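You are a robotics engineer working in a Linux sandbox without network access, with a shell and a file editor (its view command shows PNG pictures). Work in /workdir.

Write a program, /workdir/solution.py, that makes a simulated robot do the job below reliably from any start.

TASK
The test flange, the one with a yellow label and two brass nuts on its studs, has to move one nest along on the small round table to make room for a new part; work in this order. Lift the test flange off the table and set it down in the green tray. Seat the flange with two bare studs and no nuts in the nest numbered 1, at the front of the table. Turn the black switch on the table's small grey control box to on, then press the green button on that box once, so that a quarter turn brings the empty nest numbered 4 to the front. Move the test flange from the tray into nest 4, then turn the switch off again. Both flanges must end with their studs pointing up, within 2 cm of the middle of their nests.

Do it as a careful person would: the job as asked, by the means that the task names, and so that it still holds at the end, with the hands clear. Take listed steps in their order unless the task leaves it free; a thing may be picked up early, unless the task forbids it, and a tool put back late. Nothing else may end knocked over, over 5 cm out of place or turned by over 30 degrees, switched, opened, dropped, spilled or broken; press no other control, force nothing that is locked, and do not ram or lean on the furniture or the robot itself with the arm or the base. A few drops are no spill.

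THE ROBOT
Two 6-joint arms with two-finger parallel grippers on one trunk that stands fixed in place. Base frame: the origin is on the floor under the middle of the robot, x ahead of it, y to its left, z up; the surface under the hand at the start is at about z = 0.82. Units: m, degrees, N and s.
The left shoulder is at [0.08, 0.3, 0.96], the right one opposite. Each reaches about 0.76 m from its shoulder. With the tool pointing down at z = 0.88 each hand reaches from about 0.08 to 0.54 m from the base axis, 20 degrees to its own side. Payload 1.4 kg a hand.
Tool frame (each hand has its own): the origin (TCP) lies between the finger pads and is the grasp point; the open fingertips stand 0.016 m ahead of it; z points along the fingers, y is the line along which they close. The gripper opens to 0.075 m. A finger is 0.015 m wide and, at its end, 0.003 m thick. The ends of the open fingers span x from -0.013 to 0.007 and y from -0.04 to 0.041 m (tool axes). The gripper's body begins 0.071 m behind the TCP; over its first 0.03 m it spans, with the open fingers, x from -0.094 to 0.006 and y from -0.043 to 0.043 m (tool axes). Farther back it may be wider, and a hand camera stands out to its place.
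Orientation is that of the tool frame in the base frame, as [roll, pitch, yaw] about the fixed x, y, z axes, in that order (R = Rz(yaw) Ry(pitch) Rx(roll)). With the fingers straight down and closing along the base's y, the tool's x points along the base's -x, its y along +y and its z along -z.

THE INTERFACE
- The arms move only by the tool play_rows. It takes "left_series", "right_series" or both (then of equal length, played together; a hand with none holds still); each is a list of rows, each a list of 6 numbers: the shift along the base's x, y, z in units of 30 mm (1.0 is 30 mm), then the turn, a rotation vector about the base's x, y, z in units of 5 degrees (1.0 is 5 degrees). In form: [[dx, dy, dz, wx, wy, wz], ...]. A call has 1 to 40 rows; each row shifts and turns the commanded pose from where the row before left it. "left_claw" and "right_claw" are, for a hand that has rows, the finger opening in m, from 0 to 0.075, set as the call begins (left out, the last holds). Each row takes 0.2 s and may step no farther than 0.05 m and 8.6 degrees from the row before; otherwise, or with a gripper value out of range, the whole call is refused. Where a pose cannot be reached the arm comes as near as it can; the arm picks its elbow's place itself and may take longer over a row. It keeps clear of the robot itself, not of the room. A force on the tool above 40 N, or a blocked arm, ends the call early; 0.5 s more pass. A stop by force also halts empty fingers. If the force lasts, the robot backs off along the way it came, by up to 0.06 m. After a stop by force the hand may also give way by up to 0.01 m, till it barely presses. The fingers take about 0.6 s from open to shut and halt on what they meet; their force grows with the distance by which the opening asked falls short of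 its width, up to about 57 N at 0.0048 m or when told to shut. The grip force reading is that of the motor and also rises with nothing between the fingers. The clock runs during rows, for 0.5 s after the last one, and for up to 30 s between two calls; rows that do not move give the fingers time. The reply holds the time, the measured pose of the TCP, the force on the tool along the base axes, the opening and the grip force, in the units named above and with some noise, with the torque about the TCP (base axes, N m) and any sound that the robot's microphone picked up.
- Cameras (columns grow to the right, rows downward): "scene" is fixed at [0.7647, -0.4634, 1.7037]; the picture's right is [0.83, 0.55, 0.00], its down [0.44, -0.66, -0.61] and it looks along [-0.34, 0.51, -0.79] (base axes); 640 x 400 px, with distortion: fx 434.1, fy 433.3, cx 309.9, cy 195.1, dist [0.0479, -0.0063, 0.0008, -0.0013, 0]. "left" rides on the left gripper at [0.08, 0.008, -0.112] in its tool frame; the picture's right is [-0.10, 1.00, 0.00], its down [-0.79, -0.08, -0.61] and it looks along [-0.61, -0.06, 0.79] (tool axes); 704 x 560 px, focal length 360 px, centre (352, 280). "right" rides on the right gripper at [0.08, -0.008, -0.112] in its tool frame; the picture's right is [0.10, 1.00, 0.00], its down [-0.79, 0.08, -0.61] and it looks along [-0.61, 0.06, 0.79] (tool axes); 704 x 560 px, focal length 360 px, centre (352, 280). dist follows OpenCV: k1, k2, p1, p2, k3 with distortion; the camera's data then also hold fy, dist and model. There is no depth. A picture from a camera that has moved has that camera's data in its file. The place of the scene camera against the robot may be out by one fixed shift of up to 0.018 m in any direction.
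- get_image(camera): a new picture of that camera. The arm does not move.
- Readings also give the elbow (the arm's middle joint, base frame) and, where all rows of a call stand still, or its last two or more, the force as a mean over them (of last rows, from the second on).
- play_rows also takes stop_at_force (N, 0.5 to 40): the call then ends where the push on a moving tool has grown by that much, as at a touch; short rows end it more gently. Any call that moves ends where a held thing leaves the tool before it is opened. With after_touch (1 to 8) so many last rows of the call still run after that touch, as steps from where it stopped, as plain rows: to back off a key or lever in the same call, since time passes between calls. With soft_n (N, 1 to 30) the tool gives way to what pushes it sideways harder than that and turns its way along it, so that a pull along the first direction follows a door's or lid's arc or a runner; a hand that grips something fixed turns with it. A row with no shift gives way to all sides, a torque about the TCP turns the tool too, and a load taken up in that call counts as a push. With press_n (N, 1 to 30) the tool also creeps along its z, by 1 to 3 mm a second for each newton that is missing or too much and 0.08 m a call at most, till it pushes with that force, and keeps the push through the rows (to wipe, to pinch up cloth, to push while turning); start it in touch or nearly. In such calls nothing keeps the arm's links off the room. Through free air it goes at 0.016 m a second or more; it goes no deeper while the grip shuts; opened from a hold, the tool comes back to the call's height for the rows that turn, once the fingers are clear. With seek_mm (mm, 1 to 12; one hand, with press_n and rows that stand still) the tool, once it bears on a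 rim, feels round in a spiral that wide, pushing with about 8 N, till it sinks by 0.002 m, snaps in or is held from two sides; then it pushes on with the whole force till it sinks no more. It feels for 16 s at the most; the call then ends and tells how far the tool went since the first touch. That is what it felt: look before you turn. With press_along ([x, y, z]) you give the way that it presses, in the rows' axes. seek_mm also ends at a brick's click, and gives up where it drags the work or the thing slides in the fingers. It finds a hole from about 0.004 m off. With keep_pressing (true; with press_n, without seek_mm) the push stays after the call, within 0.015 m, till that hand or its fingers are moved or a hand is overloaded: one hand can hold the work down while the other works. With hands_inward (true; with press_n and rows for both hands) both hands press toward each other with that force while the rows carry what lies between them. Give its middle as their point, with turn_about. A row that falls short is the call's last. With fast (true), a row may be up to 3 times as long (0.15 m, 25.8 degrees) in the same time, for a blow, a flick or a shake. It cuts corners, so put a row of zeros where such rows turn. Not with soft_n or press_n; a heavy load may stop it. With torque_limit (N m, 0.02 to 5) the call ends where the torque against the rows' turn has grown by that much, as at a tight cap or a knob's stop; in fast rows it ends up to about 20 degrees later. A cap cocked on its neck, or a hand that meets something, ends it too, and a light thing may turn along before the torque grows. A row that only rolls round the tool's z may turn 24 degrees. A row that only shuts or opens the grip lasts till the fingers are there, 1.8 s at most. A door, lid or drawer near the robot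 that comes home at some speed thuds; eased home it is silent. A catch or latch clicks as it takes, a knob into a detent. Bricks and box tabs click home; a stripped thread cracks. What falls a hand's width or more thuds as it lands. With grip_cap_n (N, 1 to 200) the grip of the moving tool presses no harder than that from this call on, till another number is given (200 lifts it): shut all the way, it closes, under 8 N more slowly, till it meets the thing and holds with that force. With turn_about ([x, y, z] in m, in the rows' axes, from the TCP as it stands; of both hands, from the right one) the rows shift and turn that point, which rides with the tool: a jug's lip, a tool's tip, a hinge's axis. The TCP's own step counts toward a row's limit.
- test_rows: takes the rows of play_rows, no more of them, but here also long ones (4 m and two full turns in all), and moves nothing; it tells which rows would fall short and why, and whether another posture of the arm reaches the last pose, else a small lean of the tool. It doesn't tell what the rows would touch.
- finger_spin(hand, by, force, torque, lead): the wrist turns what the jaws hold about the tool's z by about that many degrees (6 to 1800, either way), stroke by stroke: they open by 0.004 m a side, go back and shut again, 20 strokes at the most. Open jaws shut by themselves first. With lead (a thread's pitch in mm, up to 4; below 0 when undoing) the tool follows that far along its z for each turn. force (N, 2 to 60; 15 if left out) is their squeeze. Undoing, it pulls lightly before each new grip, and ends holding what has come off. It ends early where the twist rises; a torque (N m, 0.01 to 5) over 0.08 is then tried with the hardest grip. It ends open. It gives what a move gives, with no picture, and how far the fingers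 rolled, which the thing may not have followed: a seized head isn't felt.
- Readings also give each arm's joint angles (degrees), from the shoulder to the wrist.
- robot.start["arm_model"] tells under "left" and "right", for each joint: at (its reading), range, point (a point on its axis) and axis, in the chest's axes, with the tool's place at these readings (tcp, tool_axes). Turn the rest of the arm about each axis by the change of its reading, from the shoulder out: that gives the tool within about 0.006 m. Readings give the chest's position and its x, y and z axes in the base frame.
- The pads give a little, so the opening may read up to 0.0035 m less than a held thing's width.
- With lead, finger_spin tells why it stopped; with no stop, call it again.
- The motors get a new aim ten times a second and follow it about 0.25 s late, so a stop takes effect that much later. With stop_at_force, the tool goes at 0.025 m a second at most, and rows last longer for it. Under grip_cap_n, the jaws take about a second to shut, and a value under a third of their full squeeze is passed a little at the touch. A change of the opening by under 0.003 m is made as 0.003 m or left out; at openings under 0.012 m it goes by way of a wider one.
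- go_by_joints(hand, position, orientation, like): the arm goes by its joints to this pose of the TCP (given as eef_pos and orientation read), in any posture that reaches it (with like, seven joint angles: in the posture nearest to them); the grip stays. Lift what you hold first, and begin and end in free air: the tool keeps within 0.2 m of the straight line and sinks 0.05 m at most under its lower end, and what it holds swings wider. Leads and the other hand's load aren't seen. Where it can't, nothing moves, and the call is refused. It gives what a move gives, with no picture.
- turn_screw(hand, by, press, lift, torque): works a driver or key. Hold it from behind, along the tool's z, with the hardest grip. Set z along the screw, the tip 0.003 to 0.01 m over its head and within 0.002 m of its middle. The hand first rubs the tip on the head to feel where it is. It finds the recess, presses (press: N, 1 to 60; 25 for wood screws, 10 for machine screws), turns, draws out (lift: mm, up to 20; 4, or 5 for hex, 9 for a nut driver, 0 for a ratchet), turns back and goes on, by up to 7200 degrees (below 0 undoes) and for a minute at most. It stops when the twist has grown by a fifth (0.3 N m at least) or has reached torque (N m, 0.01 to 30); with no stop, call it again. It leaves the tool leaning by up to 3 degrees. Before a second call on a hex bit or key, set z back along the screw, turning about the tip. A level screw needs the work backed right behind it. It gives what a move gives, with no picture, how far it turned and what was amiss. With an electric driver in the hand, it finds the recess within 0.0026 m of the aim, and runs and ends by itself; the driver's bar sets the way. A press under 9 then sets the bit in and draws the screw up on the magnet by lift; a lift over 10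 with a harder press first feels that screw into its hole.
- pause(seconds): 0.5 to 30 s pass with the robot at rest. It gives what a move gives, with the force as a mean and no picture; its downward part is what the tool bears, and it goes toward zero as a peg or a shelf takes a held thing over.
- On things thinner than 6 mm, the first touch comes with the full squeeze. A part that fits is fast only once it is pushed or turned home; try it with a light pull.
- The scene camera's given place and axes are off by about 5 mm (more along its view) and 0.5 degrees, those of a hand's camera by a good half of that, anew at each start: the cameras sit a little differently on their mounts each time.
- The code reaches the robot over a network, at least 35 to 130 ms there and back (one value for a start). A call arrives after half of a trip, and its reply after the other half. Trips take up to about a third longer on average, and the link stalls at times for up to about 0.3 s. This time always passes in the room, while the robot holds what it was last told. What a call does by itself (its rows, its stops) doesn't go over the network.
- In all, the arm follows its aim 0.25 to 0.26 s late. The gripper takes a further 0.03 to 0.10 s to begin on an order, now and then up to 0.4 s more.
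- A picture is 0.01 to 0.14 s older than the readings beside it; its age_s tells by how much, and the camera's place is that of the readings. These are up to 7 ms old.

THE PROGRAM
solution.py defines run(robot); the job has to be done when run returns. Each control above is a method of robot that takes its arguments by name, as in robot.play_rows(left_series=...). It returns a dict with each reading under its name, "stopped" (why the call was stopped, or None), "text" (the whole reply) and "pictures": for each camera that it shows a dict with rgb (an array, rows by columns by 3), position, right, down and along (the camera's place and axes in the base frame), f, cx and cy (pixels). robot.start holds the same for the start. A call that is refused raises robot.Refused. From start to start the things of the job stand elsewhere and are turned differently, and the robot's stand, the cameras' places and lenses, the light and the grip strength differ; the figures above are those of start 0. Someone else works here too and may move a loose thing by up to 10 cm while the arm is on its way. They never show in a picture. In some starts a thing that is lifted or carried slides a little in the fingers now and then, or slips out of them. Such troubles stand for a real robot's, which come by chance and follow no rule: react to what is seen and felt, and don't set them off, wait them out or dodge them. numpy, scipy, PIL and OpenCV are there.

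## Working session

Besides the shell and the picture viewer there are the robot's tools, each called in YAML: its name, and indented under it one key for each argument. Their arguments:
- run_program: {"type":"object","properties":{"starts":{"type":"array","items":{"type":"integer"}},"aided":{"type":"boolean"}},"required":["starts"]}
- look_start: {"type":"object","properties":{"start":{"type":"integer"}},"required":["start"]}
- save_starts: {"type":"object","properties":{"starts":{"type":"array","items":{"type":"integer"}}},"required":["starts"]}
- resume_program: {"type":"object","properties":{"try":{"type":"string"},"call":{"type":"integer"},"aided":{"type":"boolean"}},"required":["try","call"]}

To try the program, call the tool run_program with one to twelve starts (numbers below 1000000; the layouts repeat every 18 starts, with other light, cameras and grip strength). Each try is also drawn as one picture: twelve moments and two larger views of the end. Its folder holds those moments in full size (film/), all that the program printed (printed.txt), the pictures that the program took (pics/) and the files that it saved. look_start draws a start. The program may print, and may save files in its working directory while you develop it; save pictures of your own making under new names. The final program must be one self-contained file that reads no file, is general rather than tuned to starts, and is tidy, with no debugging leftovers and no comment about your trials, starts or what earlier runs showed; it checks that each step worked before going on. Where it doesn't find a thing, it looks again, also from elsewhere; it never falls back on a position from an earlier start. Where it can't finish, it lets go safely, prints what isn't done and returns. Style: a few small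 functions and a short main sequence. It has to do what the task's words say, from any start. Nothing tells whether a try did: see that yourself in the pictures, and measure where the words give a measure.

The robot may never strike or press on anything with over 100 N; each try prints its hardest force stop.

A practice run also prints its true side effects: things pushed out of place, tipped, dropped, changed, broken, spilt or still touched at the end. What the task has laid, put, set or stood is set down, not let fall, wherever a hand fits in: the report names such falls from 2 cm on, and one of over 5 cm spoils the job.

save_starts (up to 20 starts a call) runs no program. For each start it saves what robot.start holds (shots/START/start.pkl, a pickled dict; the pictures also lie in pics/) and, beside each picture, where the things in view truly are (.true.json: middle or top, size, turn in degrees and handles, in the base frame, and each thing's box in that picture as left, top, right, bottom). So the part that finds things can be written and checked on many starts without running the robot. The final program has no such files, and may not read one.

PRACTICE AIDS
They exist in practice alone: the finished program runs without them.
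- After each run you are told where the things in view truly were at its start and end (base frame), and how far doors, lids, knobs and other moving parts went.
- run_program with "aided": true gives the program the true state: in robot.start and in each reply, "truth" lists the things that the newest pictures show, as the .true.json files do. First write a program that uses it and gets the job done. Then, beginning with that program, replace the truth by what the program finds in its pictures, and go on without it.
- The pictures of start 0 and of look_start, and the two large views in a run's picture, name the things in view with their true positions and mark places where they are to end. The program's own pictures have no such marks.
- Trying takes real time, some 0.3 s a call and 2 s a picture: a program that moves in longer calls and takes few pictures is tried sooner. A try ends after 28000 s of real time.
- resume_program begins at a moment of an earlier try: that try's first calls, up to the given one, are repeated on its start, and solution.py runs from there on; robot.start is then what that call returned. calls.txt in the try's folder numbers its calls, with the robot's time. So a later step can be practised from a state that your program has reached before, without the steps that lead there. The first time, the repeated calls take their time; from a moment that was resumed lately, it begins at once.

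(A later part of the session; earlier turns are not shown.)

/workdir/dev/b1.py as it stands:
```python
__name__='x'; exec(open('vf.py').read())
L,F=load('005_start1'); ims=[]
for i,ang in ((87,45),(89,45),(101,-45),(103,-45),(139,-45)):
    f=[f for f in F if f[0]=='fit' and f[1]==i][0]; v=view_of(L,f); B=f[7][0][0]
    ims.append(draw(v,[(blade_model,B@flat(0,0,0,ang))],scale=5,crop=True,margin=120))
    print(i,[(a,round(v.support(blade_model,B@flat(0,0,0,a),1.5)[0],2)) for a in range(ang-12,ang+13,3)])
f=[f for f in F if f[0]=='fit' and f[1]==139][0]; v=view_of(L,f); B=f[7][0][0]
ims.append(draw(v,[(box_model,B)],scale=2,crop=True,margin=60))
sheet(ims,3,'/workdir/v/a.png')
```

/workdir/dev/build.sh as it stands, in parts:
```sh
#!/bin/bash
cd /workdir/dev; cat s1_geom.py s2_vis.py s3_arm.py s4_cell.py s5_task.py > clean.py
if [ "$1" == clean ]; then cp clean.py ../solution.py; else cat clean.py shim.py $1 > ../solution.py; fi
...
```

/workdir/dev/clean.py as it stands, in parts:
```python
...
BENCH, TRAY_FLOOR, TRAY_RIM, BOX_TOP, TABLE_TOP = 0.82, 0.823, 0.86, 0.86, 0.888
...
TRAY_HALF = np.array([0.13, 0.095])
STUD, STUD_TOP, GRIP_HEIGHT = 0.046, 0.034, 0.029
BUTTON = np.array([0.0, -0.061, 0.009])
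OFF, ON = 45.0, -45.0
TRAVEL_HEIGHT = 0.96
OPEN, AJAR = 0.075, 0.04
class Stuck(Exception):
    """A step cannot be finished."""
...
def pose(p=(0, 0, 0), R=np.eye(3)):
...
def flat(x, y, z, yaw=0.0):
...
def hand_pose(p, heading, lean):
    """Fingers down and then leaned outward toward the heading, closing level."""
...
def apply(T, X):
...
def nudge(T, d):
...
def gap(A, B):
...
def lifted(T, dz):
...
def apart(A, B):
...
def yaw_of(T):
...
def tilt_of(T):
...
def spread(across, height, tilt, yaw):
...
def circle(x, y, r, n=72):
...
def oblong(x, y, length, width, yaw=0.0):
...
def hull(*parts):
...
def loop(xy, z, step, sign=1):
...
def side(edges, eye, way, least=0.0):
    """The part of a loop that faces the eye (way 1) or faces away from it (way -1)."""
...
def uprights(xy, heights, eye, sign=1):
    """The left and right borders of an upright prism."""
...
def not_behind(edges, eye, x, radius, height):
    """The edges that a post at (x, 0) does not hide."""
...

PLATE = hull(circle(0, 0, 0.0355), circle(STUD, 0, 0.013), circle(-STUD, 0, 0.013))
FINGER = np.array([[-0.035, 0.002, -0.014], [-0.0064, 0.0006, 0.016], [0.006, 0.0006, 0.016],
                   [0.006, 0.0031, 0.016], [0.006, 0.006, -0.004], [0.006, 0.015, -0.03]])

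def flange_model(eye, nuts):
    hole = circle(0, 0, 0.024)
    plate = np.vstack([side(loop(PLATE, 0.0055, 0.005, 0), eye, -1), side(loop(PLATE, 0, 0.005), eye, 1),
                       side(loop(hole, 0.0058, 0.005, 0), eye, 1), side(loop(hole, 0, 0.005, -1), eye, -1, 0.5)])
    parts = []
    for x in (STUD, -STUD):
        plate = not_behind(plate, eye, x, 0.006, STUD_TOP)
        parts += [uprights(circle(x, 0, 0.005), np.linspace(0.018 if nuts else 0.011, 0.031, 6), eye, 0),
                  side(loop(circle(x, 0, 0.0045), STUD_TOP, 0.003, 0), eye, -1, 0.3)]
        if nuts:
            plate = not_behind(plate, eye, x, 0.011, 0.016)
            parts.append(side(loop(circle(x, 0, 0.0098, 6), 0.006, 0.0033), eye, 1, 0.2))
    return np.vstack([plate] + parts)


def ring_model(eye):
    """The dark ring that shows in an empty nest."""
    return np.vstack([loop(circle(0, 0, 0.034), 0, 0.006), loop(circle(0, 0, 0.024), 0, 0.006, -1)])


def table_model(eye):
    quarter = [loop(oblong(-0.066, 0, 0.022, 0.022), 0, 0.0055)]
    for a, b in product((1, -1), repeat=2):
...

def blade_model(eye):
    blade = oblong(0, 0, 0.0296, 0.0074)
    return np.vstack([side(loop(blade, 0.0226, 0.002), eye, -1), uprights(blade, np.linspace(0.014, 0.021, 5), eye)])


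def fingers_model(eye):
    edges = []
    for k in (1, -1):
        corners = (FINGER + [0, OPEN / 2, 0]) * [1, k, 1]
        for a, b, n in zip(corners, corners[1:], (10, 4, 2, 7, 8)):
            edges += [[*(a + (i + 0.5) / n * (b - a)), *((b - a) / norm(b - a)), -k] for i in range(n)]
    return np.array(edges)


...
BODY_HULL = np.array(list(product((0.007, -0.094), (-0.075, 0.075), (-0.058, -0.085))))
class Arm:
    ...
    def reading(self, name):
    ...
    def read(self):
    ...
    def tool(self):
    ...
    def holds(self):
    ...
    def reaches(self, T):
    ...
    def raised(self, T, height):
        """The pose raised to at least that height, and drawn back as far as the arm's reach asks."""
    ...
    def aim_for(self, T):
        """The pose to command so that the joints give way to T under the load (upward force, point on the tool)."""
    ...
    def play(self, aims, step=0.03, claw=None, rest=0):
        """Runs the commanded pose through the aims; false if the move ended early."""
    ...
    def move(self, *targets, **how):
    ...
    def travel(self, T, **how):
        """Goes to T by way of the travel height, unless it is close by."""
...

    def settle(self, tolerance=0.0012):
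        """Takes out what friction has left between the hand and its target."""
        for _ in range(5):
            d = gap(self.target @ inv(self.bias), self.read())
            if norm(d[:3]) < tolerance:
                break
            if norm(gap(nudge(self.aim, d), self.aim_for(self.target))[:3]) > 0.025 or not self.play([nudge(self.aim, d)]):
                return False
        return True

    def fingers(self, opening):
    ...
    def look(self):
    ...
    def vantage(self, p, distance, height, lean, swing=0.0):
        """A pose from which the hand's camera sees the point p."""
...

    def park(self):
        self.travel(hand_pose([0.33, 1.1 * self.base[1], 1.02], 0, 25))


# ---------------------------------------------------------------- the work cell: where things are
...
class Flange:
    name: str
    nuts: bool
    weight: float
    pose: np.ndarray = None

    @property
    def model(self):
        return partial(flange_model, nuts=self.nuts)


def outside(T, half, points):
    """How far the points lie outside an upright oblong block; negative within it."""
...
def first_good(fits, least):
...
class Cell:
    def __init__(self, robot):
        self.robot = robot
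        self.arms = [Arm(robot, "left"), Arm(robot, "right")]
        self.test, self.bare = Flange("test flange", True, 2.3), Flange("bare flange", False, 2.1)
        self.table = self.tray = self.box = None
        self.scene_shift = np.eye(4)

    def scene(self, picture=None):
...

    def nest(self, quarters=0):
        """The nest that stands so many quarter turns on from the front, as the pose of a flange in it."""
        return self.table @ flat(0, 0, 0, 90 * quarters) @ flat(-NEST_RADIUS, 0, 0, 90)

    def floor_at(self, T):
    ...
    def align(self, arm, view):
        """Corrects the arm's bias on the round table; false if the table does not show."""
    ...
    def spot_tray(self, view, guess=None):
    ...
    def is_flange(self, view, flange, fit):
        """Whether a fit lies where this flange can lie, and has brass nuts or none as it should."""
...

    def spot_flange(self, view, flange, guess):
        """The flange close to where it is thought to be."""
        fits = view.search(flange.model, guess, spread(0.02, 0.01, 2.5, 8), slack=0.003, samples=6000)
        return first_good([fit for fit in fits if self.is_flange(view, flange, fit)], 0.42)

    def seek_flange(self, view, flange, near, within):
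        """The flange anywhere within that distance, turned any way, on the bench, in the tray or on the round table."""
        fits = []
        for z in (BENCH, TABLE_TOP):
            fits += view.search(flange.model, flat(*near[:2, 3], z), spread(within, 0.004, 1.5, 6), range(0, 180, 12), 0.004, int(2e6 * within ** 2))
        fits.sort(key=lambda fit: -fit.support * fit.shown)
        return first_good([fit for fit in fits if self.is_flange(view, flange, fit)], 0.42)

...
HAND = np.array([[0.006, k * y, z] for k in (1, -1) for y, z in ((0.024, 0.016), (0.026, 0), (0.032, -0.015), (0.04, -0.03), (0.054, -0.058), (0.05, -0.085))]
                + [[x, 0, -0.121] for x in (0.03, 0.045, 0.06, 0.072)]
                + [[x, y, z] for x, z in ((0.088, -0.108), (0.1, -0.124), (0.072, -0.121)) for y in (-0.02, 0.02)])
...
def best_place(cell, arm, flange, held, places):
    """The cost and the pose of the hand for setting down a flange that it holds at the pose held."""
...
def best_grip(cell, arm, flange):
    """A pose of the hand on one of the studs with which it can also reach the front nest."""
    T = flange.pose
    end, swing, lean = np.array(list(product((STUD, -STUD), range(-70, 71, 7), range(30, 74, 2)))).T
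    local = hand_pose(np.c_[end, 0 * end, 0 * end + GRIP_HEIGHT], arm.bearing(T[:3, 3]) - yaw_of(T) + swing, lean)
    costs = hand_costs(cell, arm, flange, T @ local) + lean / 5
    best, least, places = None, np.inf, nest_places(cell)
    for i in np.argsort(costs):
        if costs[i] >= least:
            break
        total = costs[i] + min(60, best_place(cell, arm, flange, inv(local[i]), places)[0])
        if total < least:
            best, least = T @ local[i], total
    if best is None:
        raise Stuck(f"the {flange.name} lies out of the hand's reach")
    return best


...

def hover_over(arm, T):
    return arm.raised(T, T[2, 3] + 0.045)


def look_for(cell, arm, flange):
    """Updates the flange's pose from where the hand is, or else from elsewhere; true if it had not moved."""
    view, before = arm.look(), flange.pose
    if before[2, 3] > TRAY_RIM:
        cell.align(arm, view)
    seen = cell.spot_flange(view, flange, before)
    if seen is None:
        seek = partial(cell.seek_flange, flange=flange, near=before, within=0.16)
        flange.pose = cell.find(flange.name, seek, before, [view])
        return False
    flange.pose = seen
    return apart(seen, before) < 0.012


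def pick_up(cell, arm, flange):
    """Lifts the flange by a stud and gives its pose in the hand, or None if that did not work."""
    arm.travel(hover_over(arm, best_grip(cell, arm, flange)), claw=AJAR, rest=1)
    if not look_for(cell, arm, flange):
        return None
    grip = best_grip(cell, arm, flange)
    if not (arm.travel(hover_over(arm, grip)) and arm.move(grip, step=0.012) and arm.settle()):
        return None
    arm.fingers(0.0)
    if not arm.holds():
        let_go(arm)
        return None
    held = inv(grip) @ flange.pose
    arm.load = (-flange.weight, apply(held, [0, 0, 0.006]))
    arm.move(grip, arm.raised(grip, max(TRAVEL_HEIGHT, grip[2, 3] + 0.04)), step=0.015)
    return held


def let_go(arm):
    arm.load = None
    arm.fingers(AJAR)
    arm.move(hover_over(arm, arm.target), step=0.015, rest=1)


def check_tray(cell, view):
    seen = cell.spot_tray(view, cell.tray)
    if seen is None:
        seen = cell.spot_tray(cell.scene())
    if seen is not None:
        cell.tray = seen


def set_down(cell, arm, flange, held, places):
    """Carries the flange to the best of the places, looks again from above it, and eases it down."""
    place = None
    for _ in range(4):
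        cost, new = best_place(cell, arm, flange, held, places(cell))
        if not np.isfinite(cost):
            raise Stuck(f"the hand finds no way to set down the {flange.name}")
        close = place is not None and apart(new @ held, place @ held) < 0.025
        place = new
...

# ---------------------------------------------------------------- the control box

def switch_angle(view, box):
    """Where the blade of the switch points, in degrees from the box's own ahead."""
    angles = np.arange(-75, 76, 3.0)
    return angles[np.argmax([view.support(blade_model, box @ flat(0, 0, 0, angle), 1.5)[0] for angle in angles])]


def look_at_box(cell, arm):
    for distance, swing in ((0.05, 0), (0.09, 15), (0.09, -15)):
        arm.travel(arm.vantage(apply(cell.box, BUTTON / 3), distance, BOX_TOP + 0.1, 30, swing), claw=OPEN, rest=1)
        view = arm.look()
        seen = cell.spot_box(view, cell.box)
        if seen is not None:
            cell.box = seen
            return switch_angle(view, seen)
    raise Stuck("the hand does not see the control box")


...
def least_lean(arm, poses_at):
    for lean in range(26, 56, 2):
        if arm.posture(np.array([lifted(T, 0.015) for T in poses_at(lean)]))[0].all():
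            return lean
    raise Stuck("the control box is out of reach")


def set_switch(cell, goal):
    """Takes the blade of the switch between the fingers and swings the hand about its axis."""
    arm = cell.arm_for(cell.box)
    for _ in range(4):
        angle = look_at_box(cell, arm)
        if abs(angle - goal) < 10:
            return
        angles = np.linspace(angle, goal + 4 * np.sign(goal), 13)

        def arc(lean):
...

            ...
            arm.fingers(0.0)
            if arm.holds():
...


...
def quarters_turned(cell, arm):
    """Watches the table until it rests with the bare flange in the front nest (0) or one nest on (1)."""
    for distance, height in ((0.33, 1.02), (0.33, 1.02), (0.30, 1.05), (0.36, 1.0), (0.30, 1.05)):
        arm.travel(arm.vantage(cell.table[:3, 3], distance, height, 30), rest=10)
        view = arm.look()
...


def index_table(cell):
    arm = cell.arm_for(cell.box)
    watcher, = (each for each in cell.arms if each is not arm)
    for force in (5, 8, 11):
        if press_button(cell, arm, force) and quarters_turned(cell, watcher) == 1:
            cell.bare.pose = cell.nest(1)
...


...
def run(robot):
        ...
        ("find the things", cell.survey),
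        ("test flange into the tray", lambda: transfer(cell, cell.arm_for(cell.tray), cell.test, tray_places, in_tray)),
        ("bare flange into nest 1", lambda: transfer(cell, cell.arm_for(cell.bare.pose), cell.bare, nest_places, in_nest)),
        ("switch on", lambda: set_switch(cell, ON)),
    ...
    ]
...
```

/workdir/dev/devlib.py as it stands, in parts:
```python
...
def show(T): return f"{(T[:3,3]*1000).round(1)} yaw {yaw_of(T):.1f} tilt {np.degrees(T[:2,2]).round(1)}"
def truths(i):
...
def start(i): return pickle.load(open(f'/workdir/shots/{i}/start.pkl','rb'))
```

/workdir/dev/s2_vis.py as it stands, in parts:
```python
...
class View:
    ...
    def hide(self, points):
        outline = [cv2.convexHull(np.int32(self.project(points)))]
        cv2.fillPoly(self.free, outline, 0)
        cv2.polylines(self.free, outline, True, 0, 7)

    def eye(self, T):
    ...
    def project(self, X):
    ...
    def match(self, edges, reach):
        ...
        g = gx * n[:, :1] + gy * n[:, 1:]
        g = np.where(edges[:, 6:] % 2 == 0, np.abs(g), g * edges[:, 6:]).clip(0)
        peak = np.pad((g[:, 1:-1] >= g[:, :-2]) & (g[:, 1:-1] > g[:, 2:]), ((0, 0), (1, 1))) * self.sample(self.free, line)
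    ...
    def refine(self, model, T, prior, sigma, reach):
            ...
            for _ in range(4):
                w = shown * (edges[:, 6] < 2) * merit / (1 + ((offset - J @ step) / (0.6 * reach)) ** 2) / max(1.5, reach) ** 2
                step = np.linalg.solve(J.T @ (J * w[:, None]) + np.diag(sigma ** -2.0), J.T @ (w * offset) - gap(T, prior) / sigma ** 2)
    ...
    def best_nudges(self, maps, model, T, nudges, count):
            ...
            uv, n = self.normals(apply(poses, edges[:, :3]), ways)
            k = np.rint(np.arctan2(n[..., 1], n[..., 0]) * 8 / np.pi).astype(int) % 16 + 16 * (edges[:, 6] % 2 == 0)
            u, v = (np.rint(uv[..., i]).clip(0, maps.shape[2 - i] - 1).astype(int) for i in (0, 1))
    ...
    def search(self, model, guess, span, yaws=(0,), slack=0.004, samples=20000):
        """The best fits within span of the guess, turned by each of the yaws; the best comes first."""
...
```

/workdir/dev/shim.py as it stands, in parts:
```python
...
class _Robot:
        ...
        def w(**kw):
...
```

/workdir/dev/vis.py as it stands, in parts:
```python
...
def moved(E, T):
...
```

```bash
cd /workdir/dev && mkdir -p old && cp s?_*.py old/ && python3 - <<'EOF'
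import re
def sub(path,a,b,cnt=1):
    s=open(path).read(); assert s.count(a)>=1,(path,a); open(path,'w').write(s.replace(a,b) if cnt==0 else s.replace(a,b,cnt))
def between(path,a,b,new):
    s=open(path).read(); i=s.index(a); j=s.index(b,i); open(path,'w').write(s[:i]+new+s[j:])
# undo the texture edges
sub('s2_vis.py','edges[:, 6:] % 2 == 0','edges[:, 6:] == 0'); sub('s2_vis.py','edges[:, 6] % 2 == 0','edges[:, 6] == 0'); sub('s2_vis.py','shown * (edges[:, 6] < 2) * merit','shown * merit')
between('s1_geom.py','PLATE = hull','FINGER =','PLATE = hull(circle(0, 0, 0.0355), circle(STUD, 0, 0.0127), circle(-STUD, 0, 0.0127))\n')
between('s1_geom.py','def flange_model','def ring_model','''def flange_model(eye, nuts):
    close, bore = norm(eye) < 0.25, circle(0, 0, 0.0238)
    floor = side(loop(bore, 0, 0.005, -1), eye, -1, 0.5)
    floor = floor[norm(floor[:, :2] + (eye[:2] - floor[:, :2]) * 0.006 / max(eye[2], 0.007), axis=1) < 0.024]
    plate = [floor, side(loop(circle(0, 0, 0.0244), 0.006, 0.005, 0), eye, 1),
             side(loop(PLATE, 0.0058, 0.005, 0), eye, -1), side(loop(PLATE, 0.0004, 0.005, 0 if close else 1), eye, 1)]
    if close:
        plate += [side(loop(PLATE, 0.0052, 0.005, -1), eye, 1, 0.2), side(loop(bore, 0.0042, 0.005), eye, -1, 0.3)]
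    plate, posts = np.vstack(plate), []
    for x in (STUD, -STUD):
        plate = not_behind(plate, eye, x, 0.006, STUD_TOP)
        posts += [uprights(circle(x, 0, 0.0047), np.arange(0.017 if nuts else 0.010, 0.0315, 0.002 if close else 0.004), eye, 0),
                  side(loop(circle(x, 0, 0.0038), STUD_TOP + 0.0004, 0.002, 0), eye, -1, 0.3)]
        if nuts:
            plate, nut = not_behind(plate, eye, x, 0.011, 0.016), circle(x, 0, 0.0097, 6)
            posts += [side(loop(nut, 0.0062, 0.0032), eye, 1, 0.2), uprights(nut, (0.008, 0.010, 0.012), eye)]
            if close:
                posts.append(side(loop(nut, 0.014, 0.0032, -1), eye, 1, 0.2))
    return np.vstack([plate] + posts)


''')
between('s1_geom.py','def blade_model','def fingers_model','''def blade_model(eye):
    blade = oblong(0, 0, 0.031, 0.0085)
    return np.vstack([side(loop(blade, 0.0233, 0.002), eye, -1), uprights(blade, np.linspace(0.012, 0.021, 6), eye),
                      side(loop(oblong(0.009, 0, 0.011, 0.0025), 0.024, 0.0015, -1), eye, 1, 0.3)])


''')
sub('s1_geom.py','STUD, STUD_TOP, GRIP_HEIGHT = 0.046, 0.034, 0.029','STUD, STUD_TOP = 0.046, 0.034')
between('s3_arm.py','    def settle','    def fingers','''    def settle(self, across=0.002, height=0.0025):
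        """Takes out what friction has left between the hand and its target, harder where the hand sticks."""
        last = np.inf
        for _ in range(5):
            d = gap(self.target @ inv(self.bias), self.read())
            if norm(d[:2]) < across and abs(d[2]) < height:
                break
            d[2] *= 1.8 if abs(d[2]) > 0.7 * last else 1
            last = abs(d[2])
            if norm(gap(nudge(self.aim, d), self.aim_for(self.target))[:3]) > 0.035 or not self.play([nudge(self.aim, d)]):
                return False
        return True

''')
sub('s3_arm.py','''    def park(self):
        self.travel(hand_pose([0.33, 1.1 * self.base[1], 1.02], 0, 25))''','''    def park(self):
        home = hand_pose([0.33, 1.1 * self.base[1], 1.02], 0, 25)
        if norm(gap(home, self.target)) > 0.01:
            self.travel(home, claw=OPEN)''')
sub('s4_cell.py','''    weight: float
''','''    weight: float
    grip_height: float
''')
sub('s4_cell.py','Flange("test flange", True, 2.3), Flange("bare flange", False, 2.1)','Flange("test flange", True, 2.3, 0.0295), Flange("bare flange", False, 2.1, 0.0265)')
sub('s4_cell.py','0 * end + GRIP_HEIGHT','0 * end + flange.grip_height')
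sub('s4_cell.py','''    def nest(self''','''    def other(self, arm):
        return self.arms[arm is self.arms[0]]

    def nest(self''')
between('s4_cell.py','    def spot_flange','    def seek_flange','''    def hide_tray_walls(self, view):
        corners = apply(self.tray, np.c_[oblong(0, 0, *(2 * TRAY_HALF)), np.zeros(4)])
        for a, b in zip(corners, np.roll(corners, -1, 0)):
            if np.cross(view.T[:3, 3] - a, b - a)[2] > 0:
                view.hide(np.array([a + t * (b - a) + [0, 0, z] for t in np.linspace(0, 1, 12) for z in (0, TRAY_RIM - BENCH)]))

    def spot_flange(self, view, flange, guess):
        """The flange close to where it is thought to be."""
        if self.floor_at(guess) == TRAY_FLOOR:
            self.hide_tray_walls(view)
        fits = view.search(flange.model, guess, spread(0.015, 0.007, 5, 8), slack=0.002, samples=30000)
        return first_good([fit for fit in fits if self.is_flange(view, flange, fit)], 0.45)

''')
sub('s2_vis.py','''        outline = [cv2.convexHull(np.int32(self.project(points)))]
        cv2.fillPoly(self.free, outline, 0)
        cv2.polylines(self.free, outline, True, 0, 7)''','''        points = points[apply(inv(self.T), points)[:, 2] > 0.01]
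        if len(points):
            outline = [cv2.convexHull(np.int32(self.project(points)))]
            cv2.fillPoly(self.free, outline, 0)
            cv2.polylines(self.free, outline, True, 0, 7)''')
between('s5_task.py','def hover_over','def look_for','''def hover_over(arm, T, height=0.055):
    return arm.raised(T, T[2, 3] + height)


''')
between('s5_task.py','def pick_up','# ---------------------------------------------------------------- the control box','''def pick_up(cell, arm, flange):
    """Lifts the flange by a stud and gives its pose in the hand, or None if that did not work."""
    cell.other(arm).park()
    arm.travel(hover_over(arm, best_grip(cell, arm, flange)), claw=AJAR, rest=1)
    if not look_for(cell, arm, flange):
        return None
    grip = best_grip(cell, arm, flange)
    if not (arm.travel(hover_over(arm, grip, 0.04)) and arm.move(lifted(grip, 0.002), step=0.015)):
        return None
    arm.target = grip
    if not arm.settle():
        return None
    arm.fingers(0.0)
    if not 0.005 < arm.reading("opening") < 0.0115:
        let_go(arm)
        return None
    held = inv(arm.tool()) @ flange.pose
    arm.load = (-flange.weight, apply(held, [0, 0, 0.006]))
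    arm.move(grip, lifted(grip, 0.012), arm.raised(grip, max(TRAVEL_HEIGHT, grip[2, 3] + 0.045)), step=0.015)
    return held


def let_go(arm):
    arm.load = None
    arm.fingers(AJAR)
    arm.move(hover_over(arm, arm.target, 0.07), step=0.02, rest=1)


def check_tray(cell, view):
    """Updates the tray's pose; true if it had not moved."""
    before, seen = cell.tray, cell.spot_tray(view, cell.tray)
    if seen is None:
        seen = cell.spot_tray(cell.scene())
    if seen is not None:
        cell.tray = seen
    return apart(cell.tray, before) < 0.012


def planned(cell, arm, flange, held, places):
    cost, place = best_place(cell, arm, flange, held, places(cell))
    if not np.isfinite(cost):
        raise Stuck(f"the hand finds no way to set down the {flange.name}")
    return place


def ease_down(cell, arm, flange, held, place, stir=0.0):
    """Lowers the hand until the flange bears on what is under it, slides it round by stir, and lets go."""
    if arm.holds():
        arm.move(place, step=0.01)
        arm.load = None
        around = [pose((x, 1.4 * y, -0.012)) @ place for x, y in circle(0, 0, stir, 8)[[*range(8), 0]] if stir]
        arm.move(lifted(place, -0.012), *around, lifted(place, -0.012), place, step=0.012)
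    where = arm.tool() @ held
    flange.pose = flat(*where[:2, 3], cell.floor_at(where), yaw_of(where))
    let_go(arm)


def set_in_tray(cell, arm, flange, held):
    for _ in range(4):
        place = planned(cell, arm, flange, held, tray_places)
        arm.travel(arm.raised(place, TRAVEL_HEIGHT - 0.01), step=0.025, rest=1)
        if not arm.holds() or check_tray(cell, arm.look()):
            break
    if arm.holds():
        place = planned(cell, arm, flange, held, tray_places)
        arm.move(hover_over(arm, place), lifted(place, 0.01), step=0.015)
        arm.settle(0.004, 0.006)
    ease_down(cell, arm, flange, held, place)


def seat_in_nest(cell, arm, flange, held):
    """The other hand's camera shows how the flange hangs over the nest."""
    watcher, place = cell.other(arm), planned(cell, arm, flange, held, nest_places)
    arm.travel(hover_over(arm, place, 0.04), step=0.025)
    if arm.holds():
        watcher.travel(watching_pose(cell, watcher, place), claw=OPEN, rest=1)
    for height in (0.014, 0.009):
        if not arm.holds():
            break
        view = watcher.look()
        arm.look()
        if cell.align(watcher, view):
            fit = view.search(flange.model, arm.tool() @ held, spread(0.012, 0.01, 8, 12), slack=0.003, samples=30000)[0]
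            if fit.support > 0.4:
                held = inv(arm.tool()) @ fit.pose
        place = planned(cell, arm, flange, held, nest_places)
        arm.move(lifted(place, height), step=0.012)
        arm.settle(0.0015, 0.004)
    watcher.look()
    ease_down(cell, arm, flange, held, place, stir=0.005)
    watcher.look()


def in_tray(cell, flange, strict):
    rim = apply(flange.pose, np.c_[PLATE, np.zeros(len(PLATE))])
    return outside(cell.tray, TRAY_HALF, rim).max() < 0.003 and tilt_of(flange.pose) < 8


def in_nest(cell, flange, strict):
    if strict:
        return apart(flange.pose, cell.nest()) < 0.009 and tilt_of(flange.pose) < 1.6 and flange.pose[2, 3] < TABLE_TOP + 0.0025
    return apart(flange.pose, cell.nest()) < 0.015


def transfer(cell, arm, flange, set_down, arrived):
    """Moves the flange until the hand's camera shows it in its place."""
    tries = 0
    for _ in range(14):
        held = pick_up(cell, arm, flange)
        if held is None:
            continue
        set_down(cell, arm, flange, held)
        tries += 1
        look_for(cell, arm, flange)
        if arrived(cell, flange, strict=tries < 3):
            return
    raise Stuck(f"the {flange.name} does not get to its place")


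''')
open('s4_cell.py','a').write('''def watching_pose(cell, watcher, other_hand):
    """A pose from which the watcher's camera sees the front nest, well clear of the other hand."""
    extent, nest = np.vstack([HAND, BODY_HULL, [[0, 0, -0.2]]]), cell.nest()[:3, 3]
    for distance, swing in product(np.arange(0.16, 0.3, 0.02), (20, 32)):
        T = watcher.vantage(nest, distance, 1.0, 30, -swing * np.sign(watcher.base[1]))
        if norm(apply(T, extent)[:, None] - apply(other_hand, extent), axis=2).min() > 0.1:
            break
    return T


''')
sub('s5_task.py','cell.test, tray_places, in_tray','cell.test, set_in_tray, in_tray'); sub('s5_task.py','nest_places, in_nest','seat_in_nest, in_nest',0)
sub('s5_task.py','''    angles = np.arange(-75, 76, 3.0)''','''    angles = np.arange(ON, OFF + 1, 3.0)''')
sub('s5_task.py','''def look_at_box(cell, arm):
''','''def look_at_box(cell, arm):
    cell.other(arm).park()
''')
sub('s5_task.py','goal + 4 * np.sign(goal)','goal + 3 * np.sign(goal)'); sub('s5_task.py','range(26, 56, 2)','range(26, 62, 2)')
sub('s5_task.py','''    watcher, = (each for each in cell.arms if each is not arm)
''','')
sub('s5_task.py','quarters_turned(cell, watcher)','quarters_turned(cell, cell.other(arm))')
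sub('s5_task.py','''arm.vantage(cell.table[:3, 3], distance, height, 30), rest=10)''','''arm.vantage(cell.table[:3, 3], distance, height, 30), claw=OPEN, rest=8)''')
EOF
./build.sh && cat > t11.py <<'EOF'
exec(open('clean.py').read()); exec(open('devlib.py').read())
class R: pass
for i in (1,8,15,11):
    r=R(); r.start=start(i); c=Cell(r); T=truths(i); n=T['round table nest one_top']['top']
    c.table=flat(n[0]+.128,n[1],TABLE_TOP); g=T['green tray']; c.tray=flat(*g['centre'][:2],BENCH,g['yaw']); c.box=flat(n[0]-.056,n[1]-.223,BOX_TOP)
    c.bare.pose=flat(*T['bare studded flange']['centre'][:2],BENCH,90); c.test.pose=flat(*g['centre'][:2],TRAY_FLOOR,90)
    for arm,f in ((c.arms[1],c.bare),(c.arms[0],c.test)):
        G=best_grip(c,arm,f); held=inv(G)@f.pose; p=planned(c,arm,f,held,nest_places); w=c.other(arm); W=watching_pose(c,w,p)
        print(i,arm.hand,show(p),'|',show(W),w.reaches(W))
    a=c.arms[1]
    for s,e in ((45,-48),(-45,48)):
        print(' lean',least_lean(a,lambda l:[c.box@flat(0,0,0,x)@hand_pose([-0.003,0,0.026],0,l) for x in np.linspace(s,e,13)]))
EOF
python3 t11.py && sed -i 's/range(ang-12,ang+13,3)/range(ang-9,ang+10,3)/; s/round(v.support/float(round(v.support/; s/\[0\],2))/[0],2)))/' b1.py && python3 b1.py
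```

```text
1 right [687.  -21.  914.5] yaw -155.2 tilt [43.1 19.9] | [ 571.3  135.5 1000. ] yaw 136.3 tilt [ 23.2 -22.1] True
1 left [687.   71.  917.5] yaw 162.1 tilt [ 43.  -13.9] | [ 578.7  -92.8 1000. ] yaw -132.6 tilt [23.9 26. ] True
 lean 48
 lean 44
8 right [587.  -21.  914.5] yaw -152.4 tilt [28.4 14.8] | [ 479.   143.1 1000. ] yaw 132.4 tilt [ 19.3 -21.1] True
8 left [587.  -21.  917.5] yaw 152.6 tilt [ 32.7 -16.9] | [ 425.7 -178.9 1000. ] yaw -128.3 tilt [17.8 22.5] True
 lean 26
 lean 26
15 right [637.  -71.  914.5] yaw -161.5 tilt [34.9 11.7] | [ 532.8   96.5 1000. ] yaw 130.6 tilt [ 18.6 -21.7] True
15 left [637.   21.  917.5] yaw 116.0 tilt [ 20.3 -41.7] | [ 551.  -159.9 1000. ] yaw -122.5 tilt [15.4 24.2] True
 lean 26
 lean 26
11 right [687.  -71.  914.5] yaw -157.6 tilt [40.6 16.7] | [ 578.7   92.8 1000. ] yaw 132.6 tilt [ 23.9 -26. ] True
11 left [687.   21.  917.5] yaw 149.3 tilt [ 40.9 -24.2] | [ 571.3 -135.5 1000. ] yaw -136.3 tilt [23.2 22.1] True
 lean 40
 lean 38
87 [(36, 0.56), (39, 0.68), (42, 0.7), (45, 0.63), (48, 0.5), (51, 0.38), (54, 0.29)]
89 [(36, 0.23), (39, 0.26), (42, 0.35), (45, 0.41), (48, 0.34), (51, 0.28), (54, 0.25)]
101 [(-54, 0.41), (-51, 0.46), (-48, 0.5), (-45, 0.62), (-42, 0.7), (-39, 0.71), (-36, 0.69)]
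103 [(-54, 0.6), (-51, 0.54), (-48, 0.51), (-45, 0.54), (-42, 0.55), (-39, 0.54), (-36, 0.55)]
139 [(-54, 0.42), (-51, 0.45), (-48, 0.51), (-45, 0.6), (-42, 0.65), (-39, 0.67), (-36, 0.66)]
```

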